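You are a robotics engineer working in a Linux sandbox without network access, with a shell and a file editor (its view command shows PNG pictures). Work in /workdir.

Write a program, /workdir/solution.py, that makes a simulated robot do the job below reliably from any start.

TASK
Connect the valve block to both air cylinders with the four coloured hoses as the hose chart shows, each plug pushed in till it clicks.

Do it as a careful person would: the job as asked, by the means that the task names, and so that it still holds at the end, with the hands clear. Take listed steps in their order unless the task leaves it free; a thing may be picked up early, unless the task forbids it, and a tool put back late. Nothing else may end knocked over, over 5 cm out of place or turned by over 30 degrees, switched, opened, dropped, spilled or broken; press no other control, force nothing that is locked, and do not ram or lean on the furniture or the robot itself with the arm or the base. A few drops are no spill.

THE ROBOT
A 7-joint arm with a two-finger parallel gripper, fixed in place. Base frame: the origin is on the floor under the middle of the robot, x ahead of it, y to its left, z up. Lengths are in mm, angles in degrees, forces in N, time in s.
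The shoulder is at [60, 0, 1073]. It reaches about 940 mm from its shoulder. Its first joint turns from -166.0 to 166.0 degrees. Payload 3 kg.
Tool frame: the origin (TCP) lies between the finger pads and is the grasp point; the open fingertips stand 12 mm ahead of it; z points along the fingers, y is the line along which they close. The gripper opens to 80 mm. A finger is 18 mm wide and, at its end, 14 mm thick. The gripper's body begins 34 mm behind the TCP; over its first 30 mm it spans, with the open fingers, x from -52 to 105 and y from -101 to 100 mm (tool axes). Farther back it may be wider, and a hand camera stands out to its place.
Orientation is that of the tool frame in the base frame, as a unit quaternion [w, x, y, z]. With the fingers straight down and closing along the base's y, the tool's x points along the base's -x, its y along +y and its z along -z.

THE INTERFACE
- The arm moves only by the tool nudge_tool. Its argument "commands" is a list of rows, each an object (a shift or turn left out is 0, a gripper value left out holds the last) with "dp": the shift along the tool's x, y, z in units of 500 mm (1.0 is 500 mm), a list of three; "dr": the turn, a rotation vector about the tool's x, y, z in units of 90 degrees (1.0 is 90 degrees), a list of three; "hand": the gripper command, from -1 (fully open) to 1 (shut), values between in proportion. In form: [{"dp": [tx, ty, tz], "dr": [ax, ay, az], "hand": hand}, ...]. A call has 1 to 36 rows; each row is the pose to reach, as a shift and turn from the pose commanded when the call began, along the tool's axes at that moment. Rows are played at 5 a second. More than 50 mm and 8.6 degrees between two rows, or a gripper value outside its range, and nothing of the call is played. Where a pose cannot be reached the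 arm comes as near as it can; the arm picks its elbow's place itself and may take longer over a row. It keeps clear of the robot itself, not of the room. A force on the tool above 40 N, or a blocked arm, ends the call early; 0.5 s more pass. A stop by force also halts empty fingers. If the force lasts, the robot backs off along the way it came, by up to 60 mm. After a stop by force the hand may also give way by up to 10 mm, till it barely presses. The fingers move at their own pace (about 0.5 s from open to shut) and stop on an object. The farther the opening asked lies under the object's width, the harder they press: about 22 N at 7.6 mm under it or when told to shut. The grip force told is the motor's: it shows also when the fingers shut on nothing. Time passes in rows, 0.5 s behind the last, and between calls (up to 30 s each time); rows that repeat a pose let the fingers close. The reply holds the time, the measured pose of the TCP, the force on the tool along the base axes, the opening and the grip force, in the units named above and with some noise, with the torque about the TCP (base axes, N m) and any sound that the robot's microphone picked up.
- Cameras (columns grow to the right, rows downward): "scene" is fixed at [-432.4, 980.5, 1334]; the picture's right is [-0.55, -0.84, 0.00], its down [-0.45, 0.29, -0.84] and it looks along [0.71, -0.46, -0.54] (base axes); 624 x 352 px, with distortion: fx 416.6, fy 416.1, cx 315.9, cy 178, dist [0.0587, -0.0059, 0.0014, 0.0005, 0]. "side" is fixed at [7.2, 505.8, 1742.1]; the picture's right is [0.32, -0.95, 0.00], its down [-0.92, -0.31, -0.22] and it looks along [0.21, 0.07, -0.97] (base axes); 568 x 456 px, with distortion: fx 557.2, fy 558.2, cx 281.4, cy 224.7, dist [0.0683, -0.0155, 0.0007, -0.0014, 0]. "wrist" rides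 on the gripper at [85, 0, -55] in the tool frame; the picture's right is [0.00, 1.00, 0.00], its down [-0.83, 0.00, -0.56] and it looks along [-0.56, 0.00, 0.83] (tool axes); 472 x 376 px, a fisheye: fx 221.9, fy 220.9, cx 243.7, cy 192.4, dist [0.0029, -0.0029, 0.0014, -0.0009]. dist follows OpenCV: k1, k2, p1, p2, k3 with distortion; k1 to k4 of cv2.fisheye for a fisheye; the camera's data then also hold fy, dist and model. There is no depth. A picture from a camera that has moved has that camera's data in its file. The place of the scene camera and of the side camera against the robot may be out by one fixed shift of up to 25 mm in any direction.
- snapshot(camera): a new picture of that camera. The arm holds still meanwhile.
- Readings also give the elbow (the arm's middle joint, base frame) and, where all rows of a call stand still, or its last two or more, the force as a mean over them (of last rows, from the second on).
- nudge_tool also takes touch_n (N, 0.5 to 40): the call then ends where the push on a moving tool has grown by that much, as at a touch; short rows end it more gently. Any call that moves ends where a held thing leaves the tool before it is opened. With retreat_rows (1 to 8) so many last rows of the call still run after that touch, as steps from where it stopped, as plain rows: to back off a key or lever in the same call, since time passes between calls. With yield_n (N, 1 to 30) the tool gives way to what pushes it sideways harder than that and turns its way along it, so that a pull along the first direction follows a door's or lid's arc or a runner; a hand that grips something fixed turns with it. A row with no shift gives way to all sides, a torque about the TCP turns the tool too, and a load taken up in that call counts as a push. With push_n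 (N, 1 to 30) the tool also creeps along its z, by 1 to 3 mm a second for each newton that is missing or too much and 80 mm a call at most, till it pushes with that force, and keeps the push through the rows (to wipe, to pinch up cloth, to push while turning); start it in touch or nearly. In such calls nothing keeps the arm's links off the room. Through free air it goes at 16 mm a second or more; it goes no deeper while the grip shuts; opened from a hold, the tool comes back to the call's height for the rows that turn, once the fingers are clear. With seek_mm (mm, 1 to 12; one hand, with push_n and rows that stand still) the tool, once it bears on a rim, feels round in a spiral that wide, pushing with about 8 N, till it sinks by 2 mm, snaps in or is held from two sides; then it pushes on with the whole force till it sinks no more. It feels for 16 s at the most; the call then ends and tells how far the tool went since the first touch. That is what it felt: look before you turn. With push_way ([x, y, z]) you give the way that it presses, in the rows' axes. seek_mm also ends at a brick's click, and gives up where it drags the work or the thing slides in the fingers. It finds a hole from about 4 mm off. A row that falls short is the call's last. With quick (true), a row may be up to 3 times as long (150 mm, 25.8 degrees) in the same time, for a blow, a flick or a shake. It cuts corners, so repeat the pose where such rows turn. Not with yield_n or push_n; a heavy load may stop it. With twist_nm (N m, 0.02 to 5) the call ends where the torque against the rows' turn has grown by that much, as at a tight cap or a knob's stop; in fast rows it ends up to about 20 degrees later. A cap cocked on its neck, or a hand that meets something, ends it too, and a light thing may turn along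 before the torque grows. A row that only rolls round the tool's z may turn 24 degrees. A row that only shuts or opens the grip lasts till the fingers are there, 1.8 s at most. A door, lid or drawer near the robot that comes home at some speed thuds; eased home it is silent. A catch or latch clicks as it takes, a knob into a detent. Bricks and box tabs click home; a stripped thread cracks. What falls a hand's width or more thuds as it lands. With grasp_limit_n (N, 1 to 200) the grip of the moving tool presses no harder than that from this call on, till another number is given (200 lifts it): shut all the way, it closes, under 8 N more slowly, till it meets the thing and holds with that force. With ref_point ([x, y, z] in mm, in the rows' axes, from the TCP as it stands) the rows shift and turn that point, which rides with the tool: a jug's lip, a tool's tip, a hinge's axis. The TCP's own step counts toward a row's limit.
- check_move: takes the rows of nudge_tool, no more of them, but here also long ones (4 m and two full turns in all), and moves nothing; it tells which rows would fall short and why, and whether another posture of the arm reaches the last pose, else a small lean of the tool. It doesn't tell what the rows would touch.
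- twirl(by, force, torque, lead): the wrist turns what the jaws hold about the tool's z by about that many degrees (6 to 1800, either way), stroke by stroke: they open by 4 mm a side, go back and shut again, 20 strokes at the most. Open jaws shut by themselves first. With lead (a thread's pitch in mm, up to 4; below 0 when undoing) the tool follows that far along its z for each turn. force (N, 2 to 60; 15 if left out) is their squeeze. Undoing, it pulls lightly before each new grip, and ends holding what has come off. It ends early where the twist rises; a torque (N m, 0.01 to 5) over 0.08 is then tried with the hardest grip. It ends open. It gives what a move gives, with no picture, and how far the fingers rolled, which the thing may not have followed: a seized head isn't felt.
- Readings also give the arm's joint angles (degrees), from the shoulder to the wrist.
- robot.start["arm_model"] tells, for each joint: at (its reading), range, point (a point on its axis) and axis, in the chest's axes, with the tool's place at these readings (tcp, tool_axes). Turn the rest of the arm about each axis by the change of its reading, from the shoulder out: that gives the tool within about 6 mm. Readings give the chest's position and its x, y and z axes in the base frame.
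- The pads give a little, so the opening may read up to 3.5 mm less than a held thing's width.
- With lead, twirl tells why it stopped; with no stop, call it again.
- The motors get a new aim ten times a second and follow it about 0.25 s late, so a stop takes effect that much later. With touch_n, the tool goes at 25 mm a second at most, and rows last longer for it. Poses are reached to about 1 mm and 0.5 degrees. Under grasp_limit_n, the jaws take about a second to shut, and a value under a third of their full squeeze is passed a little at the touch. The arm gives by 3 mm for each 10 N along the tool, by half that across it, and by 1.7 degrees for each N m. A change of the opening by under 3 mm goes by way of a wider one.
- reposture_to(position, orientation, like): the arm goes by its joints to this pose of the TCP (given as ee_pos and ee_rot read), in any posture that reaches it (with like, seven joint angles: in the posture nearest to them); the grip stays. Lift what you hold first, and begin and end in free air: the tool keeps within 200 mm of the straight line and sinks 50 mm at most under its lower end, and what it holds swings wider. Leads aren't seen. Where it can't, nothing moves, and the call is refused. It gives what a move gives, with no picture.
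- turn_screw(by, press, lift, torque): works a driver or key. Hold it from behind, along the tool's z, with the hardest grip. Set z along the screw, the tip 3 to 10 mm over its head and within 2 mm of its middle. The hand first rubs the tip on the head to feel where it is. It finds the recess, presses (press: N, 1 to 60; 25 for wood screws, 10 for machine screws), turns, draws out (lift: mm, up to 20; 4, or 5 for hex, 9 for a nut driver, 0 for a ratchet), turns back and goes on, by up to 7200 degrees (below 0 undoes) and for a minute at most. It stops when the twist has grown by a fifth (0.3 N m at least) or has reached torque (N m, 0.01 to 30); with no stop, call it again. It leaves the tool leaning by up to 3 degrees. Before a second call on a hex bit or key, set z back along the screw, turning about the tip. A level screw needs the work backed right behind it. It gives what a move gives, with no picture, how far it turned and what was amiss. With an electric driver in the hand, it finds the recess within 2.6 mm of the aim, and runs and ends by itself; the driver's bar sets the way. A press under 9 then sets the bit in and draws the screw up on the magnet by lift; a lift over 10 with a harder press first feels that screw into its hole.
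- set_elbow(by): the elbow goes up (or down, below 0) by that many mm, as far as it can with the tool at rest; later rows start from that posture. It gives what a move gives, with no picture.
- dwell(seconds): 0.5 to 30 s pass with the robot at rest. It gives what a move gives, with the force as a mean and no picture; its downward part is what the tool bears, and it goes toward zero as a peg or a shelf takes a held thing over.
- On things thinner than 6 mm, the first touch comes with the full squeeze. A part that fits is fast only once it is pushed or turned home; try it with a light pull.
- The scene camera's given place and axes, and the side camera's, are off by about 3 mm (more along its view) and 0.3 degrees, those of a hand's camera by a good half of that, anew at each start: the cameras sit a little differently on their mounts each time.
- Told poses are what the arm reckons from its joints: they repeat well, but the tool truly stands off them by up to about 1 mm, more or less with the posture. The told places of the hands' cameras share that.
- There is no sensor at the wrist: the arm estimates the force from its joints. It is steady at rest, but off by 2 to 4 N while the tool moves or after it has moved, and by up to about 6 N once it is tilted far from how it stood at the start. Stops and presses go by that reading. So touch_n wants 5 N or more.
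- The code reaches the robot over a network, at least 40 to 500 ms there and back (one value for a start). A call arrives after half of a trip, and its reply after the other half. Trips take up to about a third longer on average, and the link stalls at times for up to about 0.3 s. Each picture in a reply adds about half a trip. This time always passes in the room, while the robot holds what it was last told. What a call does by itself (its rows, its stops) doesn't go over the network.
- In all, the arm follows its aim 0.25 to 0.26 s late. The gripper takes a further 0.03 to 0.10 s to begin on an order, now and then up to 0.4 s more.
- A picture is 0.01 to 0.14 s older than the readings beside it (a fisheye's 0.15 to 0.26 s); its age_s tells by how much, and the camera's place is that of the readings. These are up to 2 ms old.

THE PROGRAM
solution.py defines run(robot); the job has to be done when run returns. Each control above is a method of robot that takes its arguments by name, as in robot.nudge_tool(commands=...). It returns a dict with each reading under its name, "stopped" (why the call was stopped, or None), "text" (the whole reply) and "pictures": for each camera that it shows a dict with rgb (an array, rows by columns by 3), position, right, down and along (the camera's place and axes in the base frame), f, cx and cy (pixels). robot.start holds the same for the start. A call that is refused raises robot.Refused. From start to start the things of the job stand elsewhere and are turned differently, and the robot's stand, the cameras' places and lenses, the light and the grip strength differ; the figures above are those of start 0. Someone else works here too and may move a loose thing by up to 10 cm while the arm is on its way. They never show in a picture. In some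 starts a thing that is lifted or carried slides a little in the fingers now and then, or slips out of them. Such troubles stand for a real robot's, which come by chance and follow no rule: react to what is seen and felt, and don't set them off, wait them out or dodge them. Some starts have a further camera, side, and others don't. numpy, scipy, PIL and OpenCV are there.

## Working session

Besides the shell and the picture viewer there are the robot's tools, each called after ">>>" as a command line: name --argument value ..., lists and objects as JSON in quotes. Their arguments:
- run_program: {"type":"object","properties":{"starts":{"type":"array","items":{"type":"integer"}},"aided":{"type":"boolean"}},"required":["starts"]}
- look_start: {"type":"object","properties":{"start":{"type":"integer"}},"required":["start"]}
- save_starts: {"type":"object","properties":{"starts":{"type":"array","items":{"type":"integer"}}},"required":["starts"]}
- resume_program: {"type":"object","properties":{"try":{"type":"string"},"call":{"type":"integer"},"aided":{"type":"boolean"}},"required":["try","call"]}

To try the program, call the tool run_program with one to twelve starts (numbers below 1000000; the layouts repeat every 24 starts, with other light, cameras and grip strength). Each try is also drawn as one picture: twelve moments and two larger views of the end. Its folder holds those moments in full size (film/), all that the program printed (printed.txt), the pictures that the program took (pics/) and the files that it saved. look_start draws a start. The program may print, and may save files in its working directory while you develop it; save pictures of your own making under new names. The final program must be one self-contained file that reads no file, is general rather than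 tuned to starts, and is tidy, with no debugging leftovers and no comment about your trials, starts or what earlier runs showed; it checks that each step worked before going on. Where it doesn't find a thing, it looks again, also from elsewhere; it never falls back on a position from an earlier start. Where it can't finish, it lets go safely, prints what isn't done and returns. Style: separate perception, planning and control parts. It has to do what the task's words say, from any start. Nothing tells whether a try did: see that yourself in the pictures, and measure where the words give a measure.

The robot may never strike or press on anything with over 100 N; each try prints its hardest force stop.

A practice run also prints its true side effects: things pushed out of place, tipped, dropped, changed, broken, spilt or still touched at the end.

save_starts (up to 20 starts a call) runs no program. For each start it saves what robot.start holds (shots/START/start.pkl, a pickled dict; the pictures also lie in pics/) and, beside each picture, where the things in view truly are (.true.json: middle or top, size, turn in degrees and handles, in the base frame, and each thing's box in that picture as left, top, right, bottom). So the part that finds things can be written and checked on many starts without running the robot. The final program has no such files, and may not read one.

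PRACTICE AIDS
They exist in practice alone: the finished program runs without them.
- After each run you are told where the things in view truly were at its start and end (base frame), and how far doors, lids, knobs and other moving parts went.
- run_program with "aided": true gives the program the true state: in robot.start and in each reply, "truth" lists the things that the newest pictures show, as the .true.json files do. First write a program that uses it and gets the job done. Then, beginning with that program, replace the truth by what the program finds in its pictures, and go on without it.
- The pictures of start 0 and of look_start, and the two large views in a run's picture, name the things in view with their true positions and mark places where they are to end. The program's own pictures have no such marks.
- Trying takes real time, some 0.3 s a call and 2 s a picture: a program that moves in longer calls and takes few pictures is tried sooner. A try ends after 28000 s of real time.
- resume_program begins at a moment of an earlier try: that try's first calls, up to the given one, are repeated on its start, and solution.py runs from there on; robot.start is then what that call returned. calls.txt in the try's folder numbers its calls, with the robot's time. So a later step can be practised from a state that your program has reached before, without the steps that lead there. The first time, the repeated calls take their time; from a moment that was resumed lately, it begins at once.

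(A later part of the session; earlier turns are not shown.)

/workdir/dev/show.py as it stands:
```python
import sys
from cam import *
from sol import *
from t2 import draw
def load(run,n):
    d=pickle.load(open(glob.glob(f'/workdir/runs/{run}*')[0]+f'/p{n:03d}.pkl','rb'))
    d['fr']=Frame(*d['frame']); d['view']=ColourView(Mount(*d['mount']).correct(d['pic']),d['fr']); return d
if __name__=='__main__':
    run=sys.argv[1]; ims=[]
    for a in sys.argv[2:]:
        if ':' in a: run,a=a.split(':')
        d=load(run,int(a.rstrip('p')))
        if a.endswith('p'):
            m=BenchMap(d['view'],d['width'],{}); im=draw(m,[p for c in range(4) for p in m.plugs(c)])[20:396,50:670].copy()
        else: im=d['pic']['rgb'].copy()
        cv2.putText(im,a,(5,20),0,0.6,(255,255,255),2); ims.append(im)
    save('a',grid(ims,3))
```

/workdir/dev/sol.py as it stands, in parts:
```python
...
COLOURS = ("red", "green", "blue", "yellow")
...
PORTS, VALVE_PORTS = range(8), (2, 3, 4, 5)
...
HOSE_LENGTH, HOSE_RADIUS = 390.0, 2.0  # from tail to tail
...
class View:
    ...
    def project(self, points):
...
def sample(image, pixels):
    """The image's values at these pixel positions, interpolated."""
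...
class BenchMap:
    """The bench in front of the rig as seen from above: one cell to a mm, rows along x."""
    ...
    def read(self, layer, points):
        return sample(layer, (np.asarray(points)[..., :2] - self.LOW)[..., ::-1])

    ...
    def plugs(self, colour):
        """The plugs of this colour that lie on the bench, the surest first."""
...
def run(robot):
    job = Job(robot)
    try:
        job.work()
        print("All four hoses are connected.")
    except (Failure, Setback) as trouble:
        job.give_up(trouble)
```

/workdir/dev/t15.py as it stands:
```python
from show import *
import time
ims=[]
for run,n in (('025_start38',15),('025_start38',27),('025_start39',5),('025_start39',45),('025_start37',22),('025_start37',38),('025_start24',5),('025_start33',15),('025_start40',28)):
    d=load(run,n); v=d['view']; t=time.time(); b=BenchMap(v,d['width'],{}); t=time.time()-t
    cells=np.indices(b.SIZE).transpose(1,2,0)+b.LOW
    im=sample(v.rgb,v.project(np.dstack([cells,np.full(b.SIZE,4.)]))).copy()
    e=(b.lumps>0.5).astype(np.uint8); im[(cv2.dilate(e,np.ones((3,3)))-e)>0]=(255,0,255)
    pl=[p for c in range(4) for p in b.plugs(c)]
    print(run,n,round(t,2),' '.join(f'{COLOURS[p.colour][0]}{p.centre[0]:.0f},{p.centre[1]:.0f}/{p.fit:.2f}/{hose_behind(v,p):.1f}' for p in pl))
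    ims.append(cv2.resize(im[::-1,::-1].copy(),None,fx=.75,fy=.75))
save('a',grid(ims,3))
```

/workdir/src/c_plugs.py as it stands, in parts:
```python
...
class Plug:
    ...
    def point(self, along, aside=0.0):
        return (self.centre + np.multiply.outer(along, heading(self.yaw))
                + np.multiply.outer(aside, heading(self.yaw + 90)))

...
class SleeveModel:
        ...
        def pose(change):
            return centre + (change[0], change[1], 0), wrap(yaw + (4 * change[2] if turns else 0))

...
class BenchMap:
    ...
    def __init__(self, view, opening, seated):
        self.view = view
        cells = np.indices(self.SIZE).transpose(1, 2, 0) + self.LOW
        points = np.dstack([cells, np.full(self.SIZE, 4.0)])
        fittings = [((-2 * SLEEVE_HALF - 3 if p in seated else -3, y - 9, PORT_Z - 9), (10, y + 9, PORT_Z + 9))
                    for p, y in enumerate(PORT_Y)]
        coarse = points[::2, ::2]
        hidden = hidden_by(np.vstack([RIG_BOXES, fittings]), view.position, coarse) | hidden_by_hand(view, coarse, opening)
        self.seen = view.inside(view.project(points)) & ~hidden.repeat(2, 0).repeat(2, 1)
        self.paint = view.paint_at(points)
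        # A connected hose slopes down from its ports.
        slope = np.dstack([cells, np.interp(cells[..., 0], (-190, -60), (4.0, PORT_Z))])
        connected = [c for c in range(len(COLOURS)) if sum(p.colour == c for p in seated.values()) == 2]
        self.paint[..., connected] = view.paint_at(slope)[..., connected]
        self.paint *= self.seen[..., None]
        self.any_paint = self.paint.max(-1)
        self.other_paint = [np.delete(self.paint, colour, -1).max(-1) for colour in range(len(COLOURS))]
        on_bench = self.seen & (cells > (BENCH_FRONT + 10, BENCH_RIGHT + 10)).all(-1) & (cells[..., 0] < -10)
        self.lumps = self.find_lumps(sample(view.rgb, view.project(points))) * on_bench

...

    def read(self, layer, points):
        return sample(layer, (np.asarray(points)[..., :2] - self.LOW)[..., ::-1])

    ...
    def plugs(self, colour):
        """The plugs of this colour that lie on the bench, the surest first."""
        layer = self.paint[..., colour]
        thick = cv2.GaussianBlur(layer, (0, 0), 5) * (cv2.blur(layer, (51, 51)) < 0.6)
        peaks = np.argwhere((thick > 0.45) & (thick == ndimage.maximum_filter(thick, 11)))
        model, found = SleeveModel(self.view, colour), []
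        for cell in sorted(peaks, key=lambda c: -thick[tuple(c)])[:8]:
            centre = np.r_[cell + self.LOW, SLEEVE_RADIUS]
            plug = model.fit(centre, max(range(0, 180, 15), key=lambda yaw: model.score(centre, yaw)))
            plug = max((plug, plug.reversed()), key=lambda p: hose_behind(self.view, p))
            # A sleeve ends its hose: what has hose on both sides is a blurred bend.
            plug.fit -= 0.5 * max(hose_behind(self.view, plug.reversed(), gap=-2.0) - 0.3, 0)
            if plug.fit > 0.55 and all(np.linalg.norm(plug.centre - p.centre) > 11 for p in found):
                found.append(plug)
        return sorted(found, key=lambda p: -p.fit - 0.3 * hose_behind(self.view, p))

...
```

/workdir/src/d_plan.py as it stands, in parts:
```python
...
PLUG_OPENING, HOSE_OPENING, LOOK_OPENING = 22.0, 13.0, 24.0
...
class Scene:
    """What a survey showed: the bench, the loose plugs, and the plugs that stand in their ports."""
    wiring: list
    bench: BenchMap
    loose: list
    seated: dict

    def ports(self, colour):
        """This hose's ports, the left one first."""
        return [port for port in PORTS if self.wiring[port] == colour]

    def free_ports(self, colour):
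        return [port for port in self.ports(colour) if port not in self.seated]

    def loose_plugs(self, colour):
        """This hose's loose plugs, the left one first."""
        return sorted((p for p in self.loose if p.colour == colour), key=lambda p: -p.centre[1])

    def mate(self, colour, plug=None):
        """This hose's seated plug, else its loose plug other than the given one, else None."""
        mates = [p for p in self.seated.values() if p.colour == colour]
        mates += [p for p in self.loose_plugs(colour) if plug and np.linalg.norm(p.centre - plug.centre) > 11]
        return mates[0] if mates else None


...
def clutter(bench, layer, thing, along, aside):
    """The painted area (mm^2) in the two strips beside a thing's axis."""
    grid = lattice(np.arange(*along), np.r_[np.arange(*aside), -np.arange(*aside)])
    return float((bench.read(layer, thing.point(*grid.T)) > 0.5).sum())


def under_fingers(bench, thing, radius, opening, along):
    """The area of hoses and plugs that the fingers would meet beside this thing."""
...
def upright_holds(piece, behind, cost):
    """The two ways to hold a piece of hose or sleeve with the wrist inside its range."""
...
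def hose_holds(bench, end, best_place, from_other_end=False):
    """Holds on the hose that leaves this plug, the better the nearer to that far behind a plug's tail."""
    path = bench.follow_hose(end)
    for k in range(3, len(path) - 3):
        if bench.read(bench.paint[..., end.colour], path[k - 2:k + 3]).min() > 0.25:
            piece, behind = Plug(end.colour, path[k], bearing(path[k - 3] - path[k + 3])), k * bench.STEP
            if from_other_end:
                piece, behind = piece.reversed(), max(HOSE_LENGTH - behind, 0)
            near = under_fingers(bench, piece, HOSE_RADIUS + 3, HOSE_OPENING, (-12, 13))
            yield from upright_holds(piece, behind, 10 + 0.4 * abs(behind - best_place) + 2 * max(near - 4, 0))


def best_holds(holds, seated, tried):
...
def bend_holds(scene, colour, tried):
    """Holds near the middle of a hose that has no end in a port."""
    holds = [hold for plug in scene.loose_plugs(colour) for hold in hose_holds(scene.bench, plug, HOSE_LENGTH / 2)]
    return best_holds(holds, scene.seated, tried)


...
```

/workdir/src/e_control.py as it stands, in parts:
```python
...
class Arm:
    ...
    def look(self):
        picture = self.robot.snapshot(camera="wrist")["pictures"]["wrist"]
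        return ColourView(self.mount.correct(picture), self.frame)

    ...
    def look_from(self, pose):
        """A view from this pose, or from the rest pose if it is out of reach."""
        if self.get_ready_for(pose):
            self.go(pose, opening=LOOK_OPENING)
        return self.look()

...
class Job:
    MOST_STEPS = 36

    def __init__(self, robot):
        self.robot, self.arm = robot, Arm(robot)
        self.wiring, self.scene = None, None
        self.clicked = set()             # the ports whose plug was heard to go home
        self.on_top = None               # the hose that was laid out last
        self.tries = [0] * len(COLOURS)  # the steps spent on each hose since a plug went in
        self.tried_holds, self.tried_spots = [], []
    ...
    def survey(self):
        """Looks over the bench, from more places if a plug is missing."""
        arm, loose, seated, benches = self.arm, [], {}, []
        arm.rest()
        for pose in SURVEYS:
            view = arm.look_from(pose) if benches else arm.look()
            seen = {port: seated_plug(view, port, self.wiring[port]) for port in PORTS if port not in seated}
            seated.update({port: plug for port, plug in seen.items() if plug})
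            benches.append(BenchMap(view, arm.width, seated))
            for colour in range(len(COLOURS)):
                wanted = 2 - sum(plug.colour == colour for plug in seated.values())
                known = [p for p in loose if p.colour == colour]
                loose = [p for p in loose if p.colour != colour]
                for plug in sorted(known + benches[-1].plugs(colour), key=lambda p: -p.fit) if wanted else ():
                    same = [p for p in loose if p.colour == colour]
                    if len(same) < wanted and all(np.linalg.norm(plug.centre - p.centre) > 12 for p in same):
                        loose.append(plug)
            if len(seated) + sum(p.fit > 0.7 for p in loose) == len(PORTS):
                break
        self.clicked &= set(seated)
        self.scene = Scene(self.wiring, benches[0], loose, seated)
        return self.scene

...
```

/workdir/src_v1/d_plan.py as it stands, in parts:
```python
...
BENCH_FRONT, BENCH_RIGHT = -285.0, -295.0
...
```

View /workdir/v/a.png

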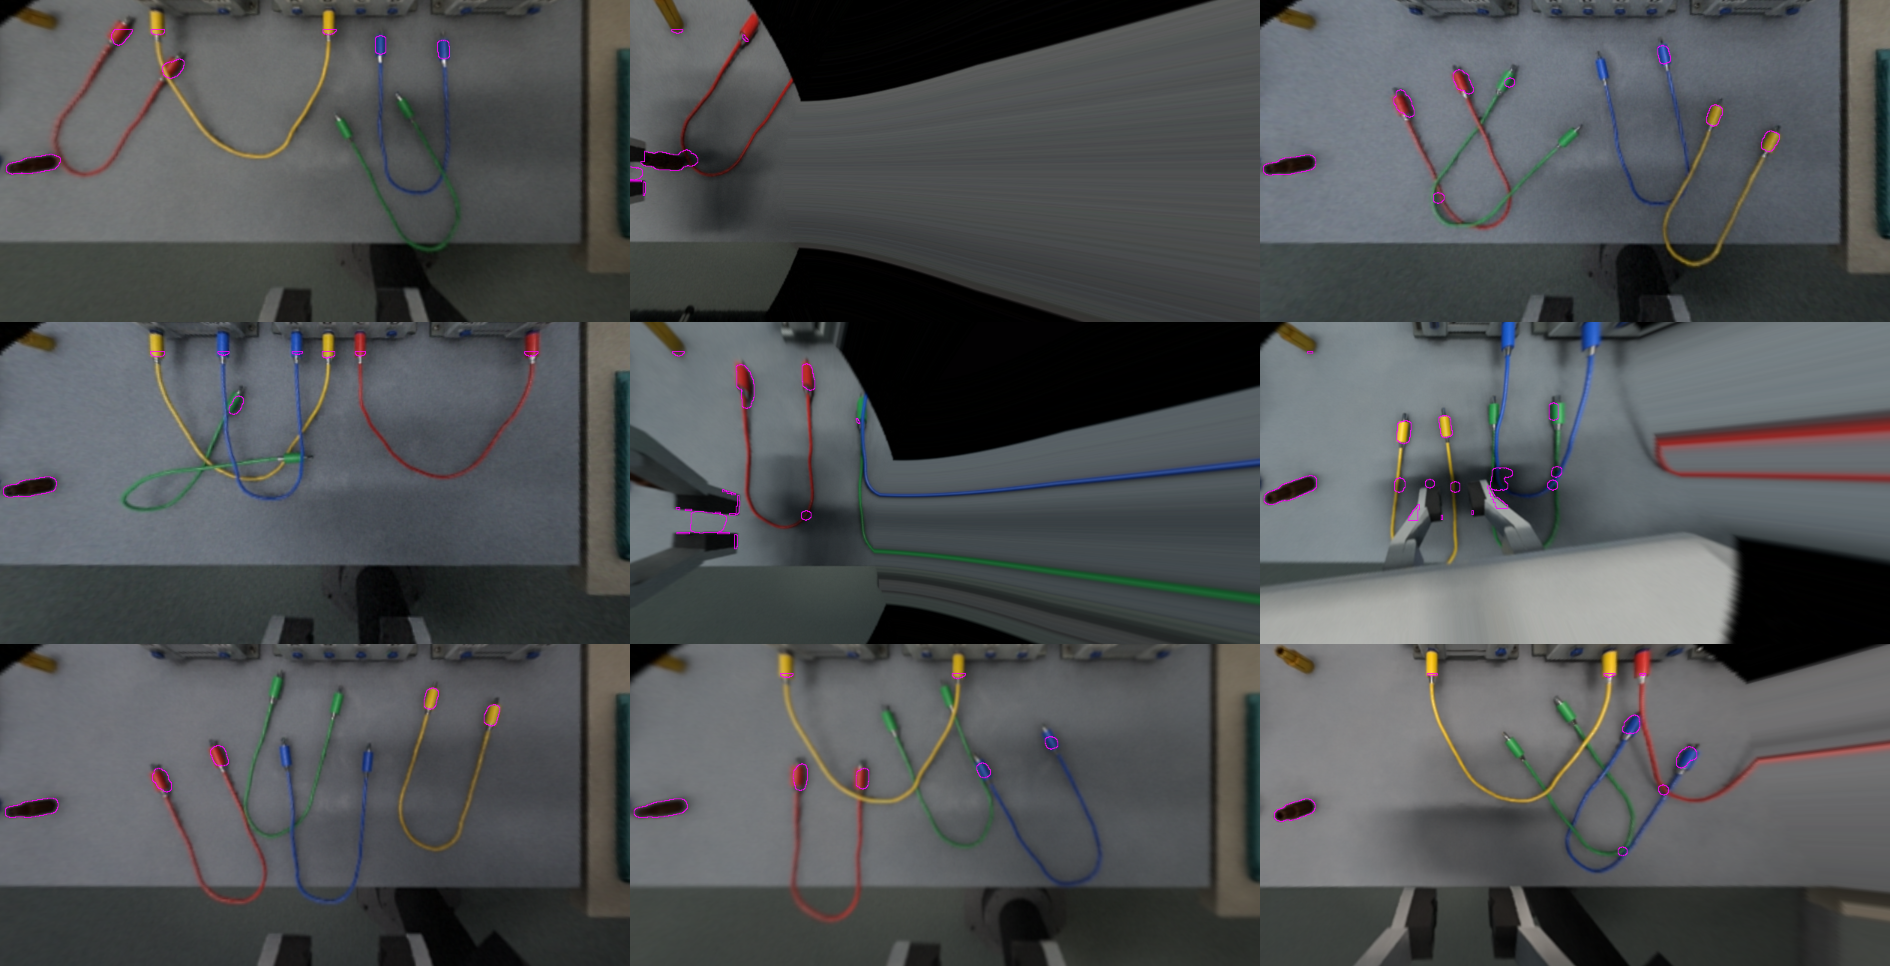

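```bash
cd /workdir/dev; cat > t16.py <<'P'
from show import *
import re
from multiprocessing import Pool
def one(run):
    out=[]
    for f in sorted(glob.glob(run+'/p*.pkl'))[5::3]:
        d=load(run.split('/')[-1],int(f[-7:-4]))
        if d['width']<20: continue
        v=d['view']; b=BenchMap(v,d['width'],{})
        cells=np.indices(b.SIZE).transpose(1,2,0)+b.LOW
        rgb=sample(v.rgb,v.project(np.dstack([cells,np.full(b.SIZE,4.)])))
        r=cv2.blur(((rgb+8.)/(cv2.medianBlur(rgb,71)+8.)).max(-1).astype(np.float32),(5,5))
        for c in range(4):
            for p in b.plugs(c):
                if p.fit>0.8 and p.centre[0]<-10: out.append((c,p.centre[1]>380,float(b.read(r,p.centre[None])[0])))
    return out
res=np.array(sum(Pool(4).map(one,sorted(glob.glob('/workdir/runs/02[45]_*'))),[]))
for c in range(4):
    for far in (0,1):
        x=res[(res[:,0]==c)&(res[:,1]==far),2]
        if len(x): print(COLOURS[c],far,len(x),np.percentile(x,[0,5,50,95,100]).round(2))
P
OMP_NUM_THREADS=1 timeout 500 python3 t16.py
```

```text
red 0 150 [0.91 1.14 1.55 1.88 2.13]
red 1 117 [0.24 0.28 0.3  0.36 0.4 ]
green 0 203 [0.66 1.   1.35 1.52 2.05]
blue 0 218 [0.84 1.16 1.54 1.71 1.94]
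yellow 0 106 [1.35 1.62 1.9  2.05 2.29]
yellow 1 119 [0.23 0.27 0.29 0.36 0.38]
```

```bash
cd /workdir && python3 - <<'P'
def sub(path, old, new):
    s=open(path).read()
    assert s.count(old)==1, (path, old[:60], s.count(old))
    open(path,'w').write(s.replace(old,new))
C='src/c_plugs.py'; D='src/d_plan.py'; E='src/e_control.py'
s=open(C).read()
a=s.index('        self.paint *= self.seen[..., None]'); b=s.index('    def read(self, layer, points):')
s=s[:a]+'''        # Dark things are other people's parts: they are in the way, whatever their hue.
        on_top = self.seen & (cells > (BENCH_FRONT + 10, BENCH_RIGHT + 10)).all(-1) & (cells[..., 0] < -10)
        self.strays = self.dark_lumps(sample(view.rgb, view.project(points)), on_top)
        self.paint *= (self.seen & (self.strays == 0))[..., None]
        self.any_paint = np.maximum(self.paint.max(-1), self.strays)
        self.other_paint = [np.maximum(np.delete(self.paint, colour, -1).max(-1), self.strays)
                            for colour in range(len(COLOURS))]

    @staticmethod
    def dark_lumps(rgb, within):
        """Where something thicker than a plug's tip is much darker than the bench round it, with a margin."""
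        dark = (((rgb + 8.0) / (cv2.medianBlur(rgb, 71) + 8.0)).max(-1) < 0.5) & within
        core, margin = (cv2.getStructuringElement(cv2.MORPH_ELLIPSE, (size, size)) for size in (9, 21))
        return cv2.dilate(cv2.erode(dark.astype(np.float32), core), margin)

'''+s[b:]
open(C,'w').write(s)
sub(C,'''            if plug.fit > 0.55 and all(''','''            if plug.fit > 0.55 and plug.centre[0] < -5 and all(''')
P
dev/build.sh; cd dev; cat > t16.py <<'P'
from show import *
from multiprocessing import Pool
def one(run):
    out=[]
    for f in sorted(glob.glob(run+'/p*.pkl'))[4::2]:
        d=load(run.split('/')[-1],int(f[-7:-4]))
        if d['width']<20: continue
        v=d['view']; b=BenchMap(v,d['width'],{})
        n,_,st,ce=cv2.connectedComponentsWithStats(b.strays.astype(np.uint8))
        false=[(ce[k][::-1]+b.LOW).round().tolist() for k in range(1,n) if ce[k][0]+b.LOW[1]<370]
        far=[(COLOURS[c],p.centre[:2].round().tolist(),round(p.fit,2)) for c in (0,3) for p in b.plugs(c) if p.centre[1]>350]
        out.append((run[-11:],f[-7:-4],round(v.position[2]),false,far))
    return out
res=sum(Pool(4).map(one,sorted(glob.glob('/workdir/runs/02[45]_*'))),[])
bad=[r for r in res if r[3] or r[4]]
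print(len(res),sum(bool(r[3]) for r in res),sum(bool(r[4]) for r in res))
for r in bad[:30]: print(*r)
P
OMP_NUM_THREADS=1 timeout 550 python3 t16.py
```

```text
254 12 6
024_start26 050 250 [[-89.0, 78.0]] []
024_start29 012 163 [[-142.0, 136.0]] []
024_start29 038 162 [[-85.0, -178.0]] []
024_start35 018 166 [[-113.0, 96.0], [-81.0, 20.0]] []
025_start24 012 165 [[-149.0, 240.0]] []
025_start24 018 164 [[-49.0, 2.0]] []
025_start24 022 163 [[-28.0, 82.0]] []
025_start37 030 166 [[-160.0, 142.0], [-93.0, 57.0], [-93.0, 140.0]] []
025_start38 016 318 [] [('red', [-119.0, 368.0], np.float64(0.6))]
025_start38 018 318 [] [('red', [-121.0, 369.0], np.float64(0.6))]
025_start38 026 318 [] [('red', [-121.0, 369.0], np.float64(0.59))]
025_start38 028 318 [] [('red', [-118.0, 367.0], np.float64(0.6))]
025_start38 030 317 [] [('red', [-189.0, 407.0], np.float64(0.72)), ('red', [-199.0, 350.0], np.float64(0.65))]
025_start38 038 318 [] [('red', [-190.0, 409.0], np.float64(0.72)), ('red', [-199.0, 352.0], np.float64(0.65))]
025_start39 042 167 [[-78.0, 139.0]] []
025_start40 020 165 [[-165.0, 72.0], [-112.0, 109.0]] []
025_start40 024 164 [[-65.0, 42.0]] []
025_start40 036 164 [[-91.0, 113.0]] []
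```

```bash
cd /workdir && python3 - <<'P'
def sub(path, old, new):
    s=open(path).read()
    assert s.count(old)==1, (path, old[:60], s.count(old))
    open(path,'w').write(s.replace(old,new))
C='src/c_plugs.py'; D='src/d_plan.py'; E='src/e_control.py'
sub(C,'''        # Dark things are other people's parts: they are in the way, whatever their hue.
        on_top = self.seen & (cells > (BENCH_FRONT + 10, BENCH_RIGHT + 10)).all(-1) & (cells[..., 0] < -10)
        self.strays = self.dark_lumps(sample(view.rgb, view.project(points)), on_top)
''','''        # Dark things are stray parts, whatever their hue; from close by, they may be the hand's shadow.
        on_top = self.seen & (cells > (BENCH_FRONT + 10, BENCH_RIGHT + 10)).all(-1) & (cells[..., 0] < -10)
        self.strays = self.dark_lumps(sample(view.rgb, view.project(points)), on_top & (view.position[2] > 230))
''')
sub(C,'''            if plug.fit > 0.55 and plug.centre[0] < -5 and all(''','''            plug.fit *= plug.centre[0] < -5 and not self.read(self.strays, plug.centre)
            if plug.fit > 0.55 and all(''')
sub(D,'''    bench: BenchMap
    loose: list
    seated: dict
''','''    benches: list  # one map for each view, the general one first
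    loose: list
    seated: dict

    @property
    def bench(self):
        return self.benches[0]

    def bench_behind(self, plug):
        """The map that shows the hose behind this plug best."""
        y = plug.point(-100.0)[1]
        return min(self.benches, key=lambda b: abs(b.view.position[1] - y) - 120 * (b is self.bench))
''')
sub(D,'''    holds = [hold for plug in scene.loose_plugs(colour) for hold in hose_holds(scene.bench, plug, HOSE_LENGTH / 2)]
''','''    holds = [hold for plug in scene.loose_plugs(colour)
             for hold in hose_holds(scene.bench_behind(plug), plug, HOSE_LENGTH / 2)]
''')
sub(D,'''            near = under_fingers(bench, piece, HOSE_RADIUS + 3, HOSE_OPENING, (-12, 13))
            yield from upright_holds(piece, behind, 10 + 0.4 * abs(behind - best_place) + 2 * max(near - 4, 0))
''','''            near = under_fingers(bench, piece, HOSE_RADIUS + 3, HOSE_OPENING, (-12, 13))
            near += clutter(bench, bench.strays, piece, (-16, 17), (0.5, 42))
            yield from upright_holds(piece, behind, 10 + 0.4 * abs(behind - best_place) + 2 * max(near - 4, 0))
''')
sub(E,'''        """Looks over the bench, from more places if a plug is missing."""''','''        """Looks over the bench, and from its sides too if a plug is missing or a hose lies far out."""''')
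sub(E,'''            view = arm.look_from(pose) if benches else arm.look()
''','''            all_seen = len(seated) + sum(p.fit > 0.7 for p in loose) == len(PORTS)
            if all_seen and all(p.point(-100.0)[1] * np.sign(pose.position[1]) < 290 for p in loose):
                continue
            view = arm.look_from(pose) if benches else arm.look()
''')
sub(E,'''            if len(seated) + sum(p.fit > 0.7 for p in loose) == len(PORTS):
                break
''','')
sub(E,'Scene(self.wiring, benches[0], loose, seated)','Scene(self.wiring, benches, loose, seated)')
sub(E,'MOST_STEPS = 36','MOST_STEPS = 48')
P
dev/build.sh; grep -n -B2 -A26 "def survey" src/e_control.py; cd dev; python3 t15.py 2>&1 | tail -2; sed -i 's/b.lumps/b.strays/' t15.py; python3 t15.py | cut -c1-200
```

```text
269-    # --- Looking ---------------------------------------------------------------------
270-
271:    def survey(self):
272-        """Looks over the bench, and from its sides too if a plug is missing or a hose lies far out."""
273-        arm, loose, seated, benches = self.arm, [], {}, []
274-        arm.rest()
275-        for pose in SURVEYS:
276-            all_seen = len(seated) + sum(p.fit > 0.7 for p in loose) == len(PORTS)
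277-            if all_seen and all(p.point(-100.0)[1] * np.sign(pose.position[1]) < 290 for p in loose):
278-                continue
279-            view = arm.look_from(pose) if benches else arm.look()
280-            seen = {port: seated_plug(view, port, self.wiring[port]) for port in PORTS if port not in seated}
281-            seated.update({port: plug for port, plug in seen.items() if plug})
282-            benches.append(BenchMap(view, arm.width, seated))
283-            for colour in range(len(COLOURS)):
284-                wanted = 2 - sum(plug.colour == colour for plug in seated.values())
285-                known = [p for p in loose if p.colour == colour]
286-                loose = [p for p in loose if p.colour != colour]
287-                for plug in sorted(known + benches[-1].plugs(colour), key=lambda p: -p.fit) if wanted else ():
288-                    same = [p for p in loose if p.colour == colour]
289-                    if len(same) < wanted and all(np.linalg.norm(plug.centre - p.centre) > 12 for p in same):
290-                        loose.append(plug)
291-        self.clicked &= set(seated)
292-        self.scene = Scene(self.wiring, benches, loose, seated)
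293-        return self.scene
294-
295-    def look_at(self, plug):
296-        """The bench and this plug on it, seen from close above; None for the plug if it isn't made out."""
297-        arm = self.arm
       ^^^^^^^
AttributeError: 'BenchMap' object has no attribute 'lumps'
025_start38 15 0.33 r-15,298/0.88/1.0 r-62,229/0.75/0.0 g-142,0/0.93/0.7 g-115,-81/0.91/0.7 g-301,-114/0.65/0.4 b-32,-47/0.90/1.0 b-37,-131/0.90/1.0
025_start38 27 0.29 r-183,415/0.63/0.7 y-188,415/0.63/0.1
025_start39 5 0.28 r-80,191/0.88/1.0 r-110,269/0.87/1.0 r-258,203/0.56/0.2 r-269,157/0.58/0.0 g-79,131/0.93/0.7 g-154,49/0.91/0.6 b-44,-78/0.94/0.9 b-63,3/0.94/0.8 y-124,-146/0.93/1.0 y-159,-220/0.91/
025_start39 45 0.28 g-151,67/0.77/0.7 g-78,147/0.86/0.1
025_start37 22 0.28 r-44,223/0.73/1.0 r-49,306/0.74/0.1
025_start37 38 0.28 r-198,425/0.84/0.9 g-93,65/0.96/0.9 g-93,149/0.93/0.5 y-110,212/0.98/1.0 y-117,268/0.98/1.0 y-198,425/0.85/0.9 y-190,406/0.81/0.8 y-272,203/0.56/1.0
025_start24 5 0.27 r-120,168/0.91/1.0 r-152,245/0.90/1.0 r-304,120/0.60/0.0 g-29,91/0.92/0.8 g-50,10/0.92/0.7 b-128,-30/0.97/1.0 b-120,78/0.96/0.9 y-44,-115/0.91/1.0 y-65,-196/0.90/1.0
025_start33 15 0.27 r-147,234/0.92/0.9 r-150,151/0.93/0.8 r-323,167/0.71/0.2 g-73,113/0.87/0.6 g-41,36/0.85/0.2 b-138,-12/0.94/1.0 b-99,-100/0.92/1.0 b-288,-120/0.56/0.0
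025_start40 28 0.27 r-150,-178/0.60/1.0 r-158,-76/0.55/1.0 g-109,120/0.94/1.0 g-62,52/0.94/1.0 b-124,-108/0.85/1.0 b-78,-37/0.76/1.0 b-156,-86/0.55/0.7
```

>>> run_program --starts '[138,139,140,141,142,143,126,127,130,137,134,132]'

```text
start 138: the program ran to its end; ended at 546 s after 321 calls; force stops 0; side effects: none; picture: runs/027_start138/film.png
truly, at the start (base frame, mm): red air hose middle [106.0, 537.0, 743.0]; red plug middle [160.0, 648.0, 746.0], turned -46.0 degrees; red plug middle [218.0, 588.0, 746.0], turned -46.0 degrees; green air hose middle [148.0, 434.0, 745.0]; green plug middle [143.0, 550.0, 747.0], turned -16.0 degrees; green plug middle [218.0, 540.0, 746.0], turned -23.0 degrees; blue air hose middle [183.0, 407.0, 743.0]; blue plug middle [289.0, 478.0, 746.0], turned -77.0 degrees; blue plug middle [302.0, 391.0, 746.0], turned -71.0 degrees; yellow air hose middle [310.0, 295.0, 743.0]; yellow plug middle [376.0, 400.0, 746.0], turned -52.0 degrees; yellow plug middle [428.0, 333.0, 746.0], turned -52.0 degrees; worn collet middle [-106.0, 714.0, 759.0], turned -45.0 degrees
truly, at the end (base frame, mm): red air hose middle [312.0, 395.0, 757.0]; red plug middle [314.0, 542.0, 776.0], turned -45.0 degrees; red plug middle [460.0, 397.0, 775.0], turned -45.0 degrees; green air hose middle [289.0, 407.0, 758.0]; green plug middle [341.0, 516.0, 776.0], turned -45.0 degrees; green plug middle [404.0, 453.0, 776.0], turned -45.0 degrees; blue air hose middle [146.0, 550.0, 758.0]; blue plug middle [198.0, 658.0, 776.0], turned -45.0 degrees; blue plug middle [261.0, 596.0, 776.0], turned -45.0 degrees; yellow air hose middle [139.0, 569.0, 758.0]; yellow plug middle [142.0, 715.0, 776.0], turned -45.0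 degrees; yellow plug middle [288.0, 569.0, 776.0], turned -45.0 degrees
Trying again: a move ended early (stopped in row 1: the arm was blocked (arm near the robot's body); the commanded pose is now the measured one).
All four hoses are connected.

start 139: the program ran to its end; ended at 478 s after 286 calls; force stops 0; side effects: none; picture: runs/027_start139/film.png
truly, at the start (base frame, mm): red air hose middle [-33.0, 699.0, 743.0]; red plug middle [59.0, 781.0, 746.0], turned -68.0 degrees; red plug middle [90.0, 703.0, 746.0], turned -68.0 degrees; green air hose middle [133.0, 603.0, 743.0]; green plug middle [176.0, 719.0, 746.0], turned -40.0 degrees; green plug middle [240.0, 665.0, 746.0], turned -40.0 degrees; blue air hose middle [150.0, 497.0, 743.0]; blue plug middle [246.0, 575.0, 746.0], turned -71.0 degrees; blue plug middle [274.0, 496.0, 746.0], turned -71.0 degrees; yellow air hose middle [359.0, 326.0, 743.0]; yellow plug middle [383.0, 448.0, 746.0], turned -31.0 degrees; yellow plug middle [455.0, 404.0, 746.0], turned -31.0 degrees; worn collet middle [-106.0, 785.0, 759.0], turned -45.0 degrees
truly, at the end (base frame, mm): red air hose middle [312.0, 466.0, 758.0]; red plug middle [314.0, 613.0, 776.0], turned -45.0 degrees; red plug middle [460.0, 468.0, 776.0], turned -45.0 degrees; green air hose middle [292.0, 474.0, 759.0]; green plug middle [341.0, 586.0, 776.0], turned -45.0 degrees; green plug middle [404.0, 524.0, 776.0], turned -45.0 degrees; blue air hose middle [150.0, 616.0, 759.0]; blue plug middle [198.0, 729.0, 776.0], turned -46.0 degrees; blue plug middle [260.0, 667.0, 776.0], turned -46.0 degrees; yellow air hose middle [139.0, 638.0, 758.0]; yellow plug middle [142.0, 786.0, 776.0], turned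 -45.0 degrees; yellow plug middle [287.0, 640.0, 776.0], turned -45.0 degrees
Trying again: the plug didn't go into D.
All four hoses are connected.

start 140: the program ran to its end; ended at 805 s after 597 calls; force stops 0; side effects: ah green hose a on the floor; ah green hose b on the floor; ah blue hose a on the floor; ah blue hose b on the floor; picture: runs/027_start140/film.png
truly, at the start (base frame, mm): red air hose middle [197.0, 479.0, 745.0]; red plug middle [208.0, 600.0, 746.0], turned -19.0 degrees; red plug middle [283.0, 568.0, 746.0], turned -29.0 degrees; green air hose middle [197.0, 484.0, 744.0]; green plug middle [254.0, 592.0, 746.0], turned -47.0 degrees; green plug middle [318.0, 526.0, 746.0], turned -53.0 degrees; blue air hose middle [310.0, 373.0, 744.0]; blue plug middle [349.0, 484.0, 746.0], turned -45.0 degrees; blue plug middle [428.0, 434.0, 746.0], turned -48.0 degrees; yellow air hose middle [317.0, 368.0, 745.0]; yellow plug middle [389.0, 463.0, 746.0], turned -60.0 degrees; yellow plug middle [443.0, 395.0, 746.0], turned -59.0 degrees
truly, at the end (base frame, mm): red air hose middle [382.0, 396.0, 758.0]; red plug middle [385.0, 542.0, 776.0], turned -45.0 degrees; red plug middle [531.0, 397.0, 776.0], turned -45.0 degrees; green air hose middle [326.0, 205.0, 5.0]; green plug middle [285.0, 307.0, 8.0], turned 13.0 degrees; green plug middle [257.0, 292.0, 7.0], turned 50.0 degrees; blue air hose middle [9.0, 539.0, 4.0]; blue plug middle [-111.0, 453.0, 7.0], turned 105.0 degrees; blue plug middle [-85.0, 577.0, 7.0], turned 124.0 degrees; yellow air hose middle [209.0, 569.0, 758.0]; yellow plug middle [212.0, 715.0, 776.0], turned -45.0 degrees; yellow plug middle [358.0, 569.0, 776.0], turned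 -45.0 degrees; teal work shirt middle [678.0, 75.0, 749.0], its own corners (two of the hem, then the upper outer ends) [[613.0, 282.0, 742.0], [604.0, 270.0, 752.0], [788.0, 239.0, 745.0], [809.0, 242.0, 749.0]], the middle of its top edge [467.0, 80.0, 761.0], 31% lying open
Trying again: a finger came down on something.
Trying again: a finger came down on something.
Trying again: a finger came down on something.
Trying again: a finger came down on something.
Trying again: a finger came down on something.
Trying again: a finger came down on something.
Trying again: a move ended early (out of reach).
Trying again: the fingers can't get at the green hose.
Trying again: the fingers can't get at the blue hose.
Trying again: the fingers can't get at the green hose.
Trying again: the fingers can't get at the blue hose.
Trying again: the fingers can't get at the green hose.
Trying again: the fingers can't get at the blue hose.
Trying again: the fingers can't get at the green hose.
Trying again: the fingers can't get at the blue hose.
Trying again: the fingers can't get at the green hose.
Trying again: the fingers can't get at the blue hose.
Trying again: the fingers can't get at the green hose.
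Trying again: the fingers can't get at the blue hose.
Trying again: the fingers can't get at the green hose.
Trying again: the fingers can't get at the blue hose.
Trying again: the fingers can't get at the green hose.
Trying again: the fingers can't get at the blue hose.
Trying again: the fingers can't get at the green hose.
Trying again: the fingers can't get at the blue hose.
Trying again: the fingers can't get at the green hose.
Trying again: the fingers can't get at the blue hose.
Trying again: the fingers can't get at the green hose.
Trying again: the fingers can't get at the blue hose.
Trying again: the fingers can't get at the green hose.
Trying again: the fingers can't get at the blue hose.
Trying again: the fingers can't get at the green hose.
Trying again: the fingers can't get at the blue hose.
Trying again: the fingers can't get at the green hose.
Trying again: the fingers can't get at the blue hose.
Trying again: the fingers can't get at the green hose.
Trying again: the fingers can't get at the blue hose.
Trying again: the fingers can't get at the green hose.
Trying again: the fingers can't get at the blue hose.
Trying again: the fingers can't get at the green hose.
Trying again: the fingers can't get at the blue hose.
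Stopped because too many steps went wrong. Not connected, or not checked: CLAMP OUT (blue), A (blue), D (green), FEED OUT (green).

start 141: the program ran to its end; ended at 446 s after 255 calls; force stops 0; side effects: none; picture: runs/027_start141/film.png
truly, at the start (base frame, mm): red air hose middle [33.0, 672.0, 743.0]; red plug middle [14.0, 795.0, 746.0], turned -12.0 degrees; red plug middle [97.0, 778.0, 746.0], turned -8.0 degrees; green air hose middle [88.0, 573.0, 743.0]; green plug middle [110.0, 697.0, 746.0], turned -25.0 degrees; green plug middle [178.0, 653.0, 746.0], turned -30.0 degrees; blue air hose middle [175.0, 462.0, 743.0]; blue plug middle [229.0, 573.0, 746.0], turned -46.0 degrees; blue plug middle [288.0, 513.0, 746.0], turned -46.0 degrees; yellow air hose middle [159.0, 391.0, 743.0]; yellow plug middle [212.0, 504.0, 746.0], turned -44.0 degrees; yellow plug middle [271.0, 444.0, 746.0], turned -45.0 degrees
truly, at the end (base frame, mm): red air hose middle [277.0, 501.0, 758.0]; red plug middle [279.0, 648.0, 776.0], turned -45.0 degrees; red plug middle [425.0, 503.0, 776.0], turned -45.0 degrees; green air hose middle [254.0, 512.0, 758.0]; green plug middle [306.0, 622.0, 776.0], turned -45.0 degrees; green plug middle [368.0, 559.0, 775.0], turned -45.0 degrees; blue air hose middle [113.0, 653.0, 758.0]; blue plug middle [163.0, 764.0, 776.0], turned -45.0 degrees; blue plug middle [225.0, 702.0, 776.0], turned -45.0 degrees; yellow air hose middle [104.0, 674.0, 758.0]; yellow plug middle [106.0, 821.0, 776.0], turned -45.0 degrees; yellow plug middle [252.0, 675.0, 776.0], turned -45.0 degrees
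All four hoses are connected.

start 142: the program ran to its end; ended at 542 s after 320 calls; force stops 0; side effects: none; picture: runs/027_start142/film.png
truly, at the start (base frame, mm): red air hose middle [435.0, 520.0, 743.0]; red plug middle [536.0, 592.0, 746.0], turned -75.0 degrees; red plug middle [558.0, 510.0, 746.0], turned -75.0 degrees; green air hose middle [525.0, 406.0, 744.0]; green plug middle [640.0, 449.0, 746.0], turned -89.0 degrees; green plug middle [641.0, 365.0, 746.0], turned -89.0 degrees; blue air hose middle [445.0, 353.0, 743.0]; blue plug middle [560.0, 397.0, 746.0], turned -89.0 degrees; blue plug middle [562.0, 313.0, 746.0], turned -89.0 degrees; yellow air hose middle [509.0, 127.0, 743.0]; yellow plug middle [618.0, 186.0, 746.0], turned -82.0 degrees; yellow plug middle [630.0, 103.0, 746.0], turned -82.0 degrees
truly, at the end (base frame, mm): red air hose middle [550.0, 209.0, 757.0]; red plug middle [656.0, 311.0, 776.0], turned -90.0 degrees; red plug middle [656.0, 105.0, 776.0], turned -90.0 degrees; green air hose middle [543.0, 231.0, 758.0]; green plug middle [656.0, 273.0, 776.0], turned -90.0 degrees; green plug middle [656.0, 185.0, 776.0], turned -91.0 degrees; blue air hose middle [542.0, 434.0, 759.0]; blue plug middle [656.0, 475.0, 776.0], turned -90.0 degrees; blue plug middle [656.0, 387.0, 777.0], turned -91.0 degrees; yellow air hose middle [550.0, 451.0, 757.0]; yellow plug middle [656.0, 555.0, 776.0], turned -90.0 degrees; yellow plug middle [656.0, 349.0, 776.0], turned -90.0 degrees; hose chart middle [898.0, 360.0, 873.0], turned -89.0 degrees
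All four hoses are connected.

start 143: the program ran to its end; ended at 538 s after 319 calls; force stops 0; side effects: none; picture: runs/027_start143/film.png
truly, at the start (base frame, mm): red air hose middle [52.0, 652.0, 743.0]; red plug middle [155.0, 721.0, 746.0], turned -76.0 degrees; red plug middle [175.0, 639.0, 746.0], turned -76.0 degrees; green air hose middle [158.0, 493.0, 743.0]; green plug middle [230.0, 593.0, 746.0], turned -56.0 degrees; green plug middle [277.0, 523.0, 746.0], turned -56.0 degrees; blue air hose middle [257.0, 427.0, 743.0]; blue plug middle [350.0, 508.0, 746.0], turned -69.0 degrees; blue plug middle [380.0, 430.0, 746.0], turned -69.0 degrees; yellow air hose middle [357.0, 258.0, 743.0]; yellow plug middle [411.0, 369.0, 746.0], turned -46.0 degrees; yellow plug middle [470.0, 308.0, 746.0], turned -46.0 degrees
truly, at the end (base frame, mm): red air hose middle [383.0, 395.0, 758.0]; red plug middle [385.0, 542.0, 776.0], turned -45.0 degrees; red plug middle [531.0, 397.0, 776.0], turned -45.0 degrees; green air hose middle [356.0, 413.0, 759.0]; green plug middle [412.0, 516.0, 776.0], turned -45.0 degrees; green plug middle [474.0, 454.0, 776.0], turned -45.0 degrees; blue air hose middle [221.0, 545.0, 756.0]; blue plug middle [269.0, 658.0, 776.0], turned -45.0 degrees; blue plug middle [331.0, 596.0, 776.0], turned -45.0 degrees; yellow air hose middle [210.0, 567.0, 760.0]; yellow plug middle [212.0, 715.0, 776.0], turned -45.0 degrees; yellow plug middle [358.0, 569.0, 776.0], turned -45.0 degrees; hose chart middle [589.0, 659.0, 873.0], turned -50.0 degrees
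Trying again: a finger came down on something.
Trying again: a finger came down on something.
All four hoses are connected.

start 126: the program ran to its end; ended at 478 s after 297 calls; force stops 0; side effects: none; picture: runs/027_start126/film.png
truly, at the start (base frame, mm): red air hose middle [-2.0, 643.0, 743.0]; red plug middle [88.0, 728.0, 746.0], turned -67.0 degrees; red plug middle [121.0, 651.0, 746.0], turned -67.0 degrees; green air hose middle [147.0, 574.0, 743.0]; green plug middle [223.0, 671.0, 746.0], turned -57.0 degrees; green plug middle [268.0, 601.0, 746.0], turned -57.0 degrees; blue air hose middle [222.0, 426.0, 743.0]; blue plug middle [284.0, 533.0, 746.0], turned -50.0 degrees; blue plug middle [338.0, 469.0, 746.0], turned -50.0 degrees; yellow air hose middle [329.0, 331.0, 743.0]; yellow plug middle [394.0, 436.0, 746.0], turned -52.0 degrees; yellow plug middle [446.0, 370.0, 746.0], turned -52.0 degrees
truly, at the end (base frame, mm): red air hose middle [312.0, 466.0, 758.0]; red plug middle [315.0, 613.0, 776.0], turned -45.0 degrees; red plug middle [460.0, 467.0, 776.0], turned -45.0 degrees; green air hose middle [289.0, 477.0, 759.0]; green plug middle [341.0, 586.0, 776.0], turned -45.0 degrees; green plug middle [404.0, 524.0, 776.0], turned -46.0 degrees; blue air hose middle [151.0, 615.0, 759.0]; blue plug middle [199.0, 729.0, 776.0], turned -45.0 degrees; blue plug middle [261.0, 667.0, 776.0], turned -45.0 degrees; yellow air hose middle [140.0, 638.0, 758.0]; yellow plug middle [142.0, 786.0, 776.0], turned -45.0 degrees; yellow plug middle [288.0, 640.0, 776.0], turned -45.0 degrees
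All four hoses are connected.

start 127: the program ran to its end; ended at 476 s after 279 calls; force stops 0; side effects: none; picture: runs/027_start127/film.png
truly, at the start (base frame, mm): red air hose middle [200.0, 549.0, 744.0]; red plug middle [257.0, 642.0, 746.0], turned -56.0 degrees; red plug middle [313.0, 613.0, 746.0], turned -47.0 degrees; green air hose middle [264.0, 573.0, 744.0]; green plug middle [333.0, 679.0, 746.0], turned -50.0 degrees; green plug middle [380.0, 609.0, 746.0], turned -54.0 degrees; blue air hose middle [318.0, 487.0, 743.0]; blue plug middle [422.0, 550.0, 746.0], turned -76.0 degrees; blue plug middle [443.0, 469.0, 746.0], turned -79.0 degrees; yellow air hose middle [465.0, 391.0, 743.0]; yellow plug middle [520.0, 502.0, 746.0], turned -46.0 degrees; yellow plug middle [578.0, 441.0, 746.0], turned -46.0 degrees
truly, at the end (base frame, mm): red air hose middle [454.0, 465.0, 757.0]; red plug middle [456.0, 613.0, 776.0], turned -45.0 degrees; red plug middle [602.0, 467.0, 776.0], turned -45.0 degrees; green air hose middle [432.0, 476.0, 759.0]; green plug middle [483.0, 586.0, 776.0], turned -45.0 degrees; green plug middle [545.0, 524.0, 776.0], turned -45.0 degrees; blue air hose middle [292.0, 616.0, 759.0]; blue plug middle [340.0, 729.0, 776.0], turned -45.0 degrees; blue plug middle [402.0, 667.0, 776.0], turned -45.0 degrees; yellow air hose middle [282.0, 638.0, 757.0]; yellow plug middle [284.0, 786.0, 776.0], turned -45.0 degrees; yellow plug middle [429.0, 640.0, 776.0], turned -45.0 degrees
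All four hoses are connected.

start 130: the program ran to its end; ended at 586 s after 361 calls; force stops 0; side effects: none; picture: runs/027_start130/film.png
truly, at the start (base frame, mm): red air hose middle [111.0, 565.0, 741.0]; red plug middle [167.0, 676.0, 747.0], turned -47.0 degrees; red plug middle [226.0, 610.0, 746.0], turned -49.0 degrees; green air hose middle [194.0, 656.0, 743.0]; green plug middle [267.0, 755.0, 746.0], turned -56.0 degrees; green plug middle [315.0, 686.0, 746.0], turned -57.0 degrees; blue air hose middle [342.0, 488.0, 743.0]; blue plug middle [399.0, 597.0, 746.0], turned -47.0 degrees; blue plug middle [456.0, 536.0, 746.0], turned -47.0 degrees; yellow air hose middle [472.0, 342.0, 743.0]; yellow plug middle [498.0, 463.0, 746.0], turned -32.0 degrees; yellow plug middle [569.0, 418.0, 746.0], turned -32.0 degrees; worn collet middle [0.0, 820.0, 759.0], turned -45.0 degrees
truly, at the end (base frame, mm): red air hose middle [417.0, 503.0, 757.0]; red plug middle [420.0, 649.0, 776.0], turned -45.0 degrees; red plug middle [566.0, 503.0, 776.0], turned -46.0 degrees; green air hose middle [394.0, 514.0, 758.0]; green plug middle [447.0, 622.0, 776.0], turned -45.0 degrees; green plug middle [509.0, 560.0, 776.0], turned -46.0 degrees; blue air hose middle [257.0, 650.0, 759.0]; blue plug middle [304.0, 765.0, 776.0], turned -45.0 degrees; blue plug middle [367.0, 702.0, 776.0], turned -45.0 degrees; yellow air hose middle [245.0, 674.0, 757.0]; yellow plug middle [248.0, 821.0, 776.0], turned -45.0 degrees; yellow plug middle [393.0, 676.0, 776.0], turned -46.0 degrees
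All four hoses are connected.

start 137: the program ran to its end; ended at 530 s after 284 calls; force stops 0; side effects: none; picture: runs/027_start137/film.png
truly, at the start (base frame, mm): red air hose middle [12.0, 661.0, 743.0]; red plug middle [5.0, 785.0, 746.0], turned -17.0 degrees; red plug middle [86.0, 761.0, 746.0], turned -17.0 degrees; green air hose middle [129.0, 526.0, 743.0]; green plug middle [126.0, 650.0, 746.0], turned -19.0 degrees; green plug middle [206.0, 623.0, 746.0], turned -19.0 degrees; blue air hose middle [230.0, 485.0, 743.0]; blue plug middle [255.0, 606.0, 746.0], turned -31.0 degrees; blue plug middle [327.0, 563.0, 746.0], turned -31.0 degrees; yellow air hose middle [243.0, 413.0, 745.0]; yellow plug middle [347.0, 474.0, 746.0], turned -81.0 degrees; yellow plug middle [367.0, 391.0, 746.0], turned -79.0 degrees
truly, at the end (base frame, mm): red air hose middle [276.0, 502.0, 758.0]; red plug middle [279.0, 649.0, 776.0], turned -45.0 degrees; red plug middle [425.0, 503.0, 776.0], turned -45.0 degrees; green air hose middle [254.0, 513.0, 759.0]; green plug middle [306.0, 622.0, 776.0], turned -46.0 degrees; green plug middle [368.0, 560.0, 776.0], turned -45.0 degrees; blue air hose middle [112.0, 654.0, 758.0]; blue plug middle [163.0, 765.0, 776.0], turned -45.0 degrees; blue plug middle [225.0, 702.0, 776.0], turned -45.0 degrees; yellow air hose middle [104.0, 673.0, 761.0]; yellow plug middle [106.0, 821.0, 776.0], turned -45.0 degrees; yellow plug middle [252.0, 675.0, 776.0], turned -45.0 degrees
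All four hoses are connected.

start 134: the program ran to its end; ended at 486 s after 249 calls; force stops 0; side effects: none; picture: runs/027_start134/film.png
truly, at the start (base frame, mm): red air hose middle [19.0, 740.0, 743.0]; red plug middle [125.0, 803.0, 746.0], turned -79.0 degrees; red plug middle [141.0, 720.0, 746.0], turned -79.0 degrees; green air hose middle [247.0, 381.0, 744.0]; green plug middle [244.0, 502.0, 746.0], turned -16.0 degrees; green plug middle [317.0, 482.0, 746.0], turned -19.0 degrees; blue air hose middle [298.0, 435.0, 743.0]; blue plug middle [356.0, 544.0, 746.0], turned -47.0 degrees; blue plug middle [411.0, 482.0, 746.0], turned -47.0 degrees; yellow air hose middle [318.0, 305.0, 743.0]; yellow plug middle [279.0, 428.0, 747.0], turned -1.0 degrees; yellow plug middle [365.0, 414.0, 747.0], turned -3.0 degrees; teal work shirt middle [643.0, 111.0, 749.0], its own corners (two of the hem, then the upper outer ends) [[578.0, 317.0, 742.0], [569.0, 305.0, 752.0], [753.0, 275.0, 745.0], [774.0, 277.0, 749.0]], the middle of its top edge [432.0, 115.0, 761.0], 31% lying open
truly, at the end (base frame, mm): red air hose middle [348.0, 430.0, 757.0]; red plug middle [350.0, 578.0, 776.0], turned -45.0 degrees; red plug middle [495.0, 432.0, 776.0], turned -45.0 degrees; green air hose middle [326.0, 440.0, 758.0]; green plug middle [377.0, 551.0, 776.0], turned -45.0 degrees; green plug middle [439.0, 489.0, 776.0], turned -45.0 degrees; blue air hose middle [185.0, 580.0, 759.0]; blue plug middle [234.0, 694.0, 776.0], turned -46.0 degrees; blue plug middle [296.0, 632.0, 776.0], turned -46.0 degrees; yellow air hose middle [175.0, 603.0, 758.0]; yellow plug middle [177.0, 750.0, 776.0], turned -45.0 degrees;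 yellow plug middle [323.0, 605.0, 776.0], turned -45.0 degrees
All four hoses are connected.

start 132: the program ran to its end; ended at 606 s after 318 calls; force stops 0; side effects: none; picture: runs/027_start132/film.png
truly, at the start (base frame, mm): red air hose middle [-26.0, 590.0, 742.0]; red plug middle [45.0, 690.0, 746.0], turned -55.0 degrees; red plug middle [93.0, 622.0, 746.0], turned -55.0 degrees; green air hose middle [119.0, 572.0, 743.0]; green plug middle [168.0, 688.0, 746.0], turned -45.0 degrees; green plug middle [227.0, 628.0, 746.0], turned -45.0 degrees; blue air hose middle [176.0, 467.0, 743.0]; blue plug middle [244.0, 571.0, 746.0], turned -53.0 degrees; blue plug middle [295.0, 504.0, 746.0], turned -53.0 degrees; yellow air hose middle [345.0, 314.0, 743.0]; yellow plug middle [356.0, 437.0, 746.0], turned -25.0 degrees; yellow plug middle [432.0, 402.0, 746.0], turned -25.0 degrees
truly, at the end (base frame, mm): red air hose middle [311.0, 466.0, 758.0]; red plug middle [314.0, 613.0, 776.0], turned -45.0 degrees; red plug middle [460.0, 468.0, 776.0], turned -45.0 degrees; green air hose middle [295.0, 473.0, 759.0]; green plug middle [341.0, 586.0, 776.0], turned -45.0 degrees; green plug middle [404.0, 524.0, 776.0], turned -45.0 degrees; blue air hose middle [150.0, 615.0, 759.0]; blue plug middle [198.0, 729.0, 776.0], turned -45.0 degrees; blue plug middle [260.0, 667.0, 777.0], turned -45.0 degrees; yellow air hose middle [140.0, 638.0, 758.0]; yellow plug middle [142.0, 786.0, 776.0], turned -45.0 degrees; yellow plug middle [287.0, 640.0, 776.0], turned -45.0 degrees
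All four hoses are connected.
```

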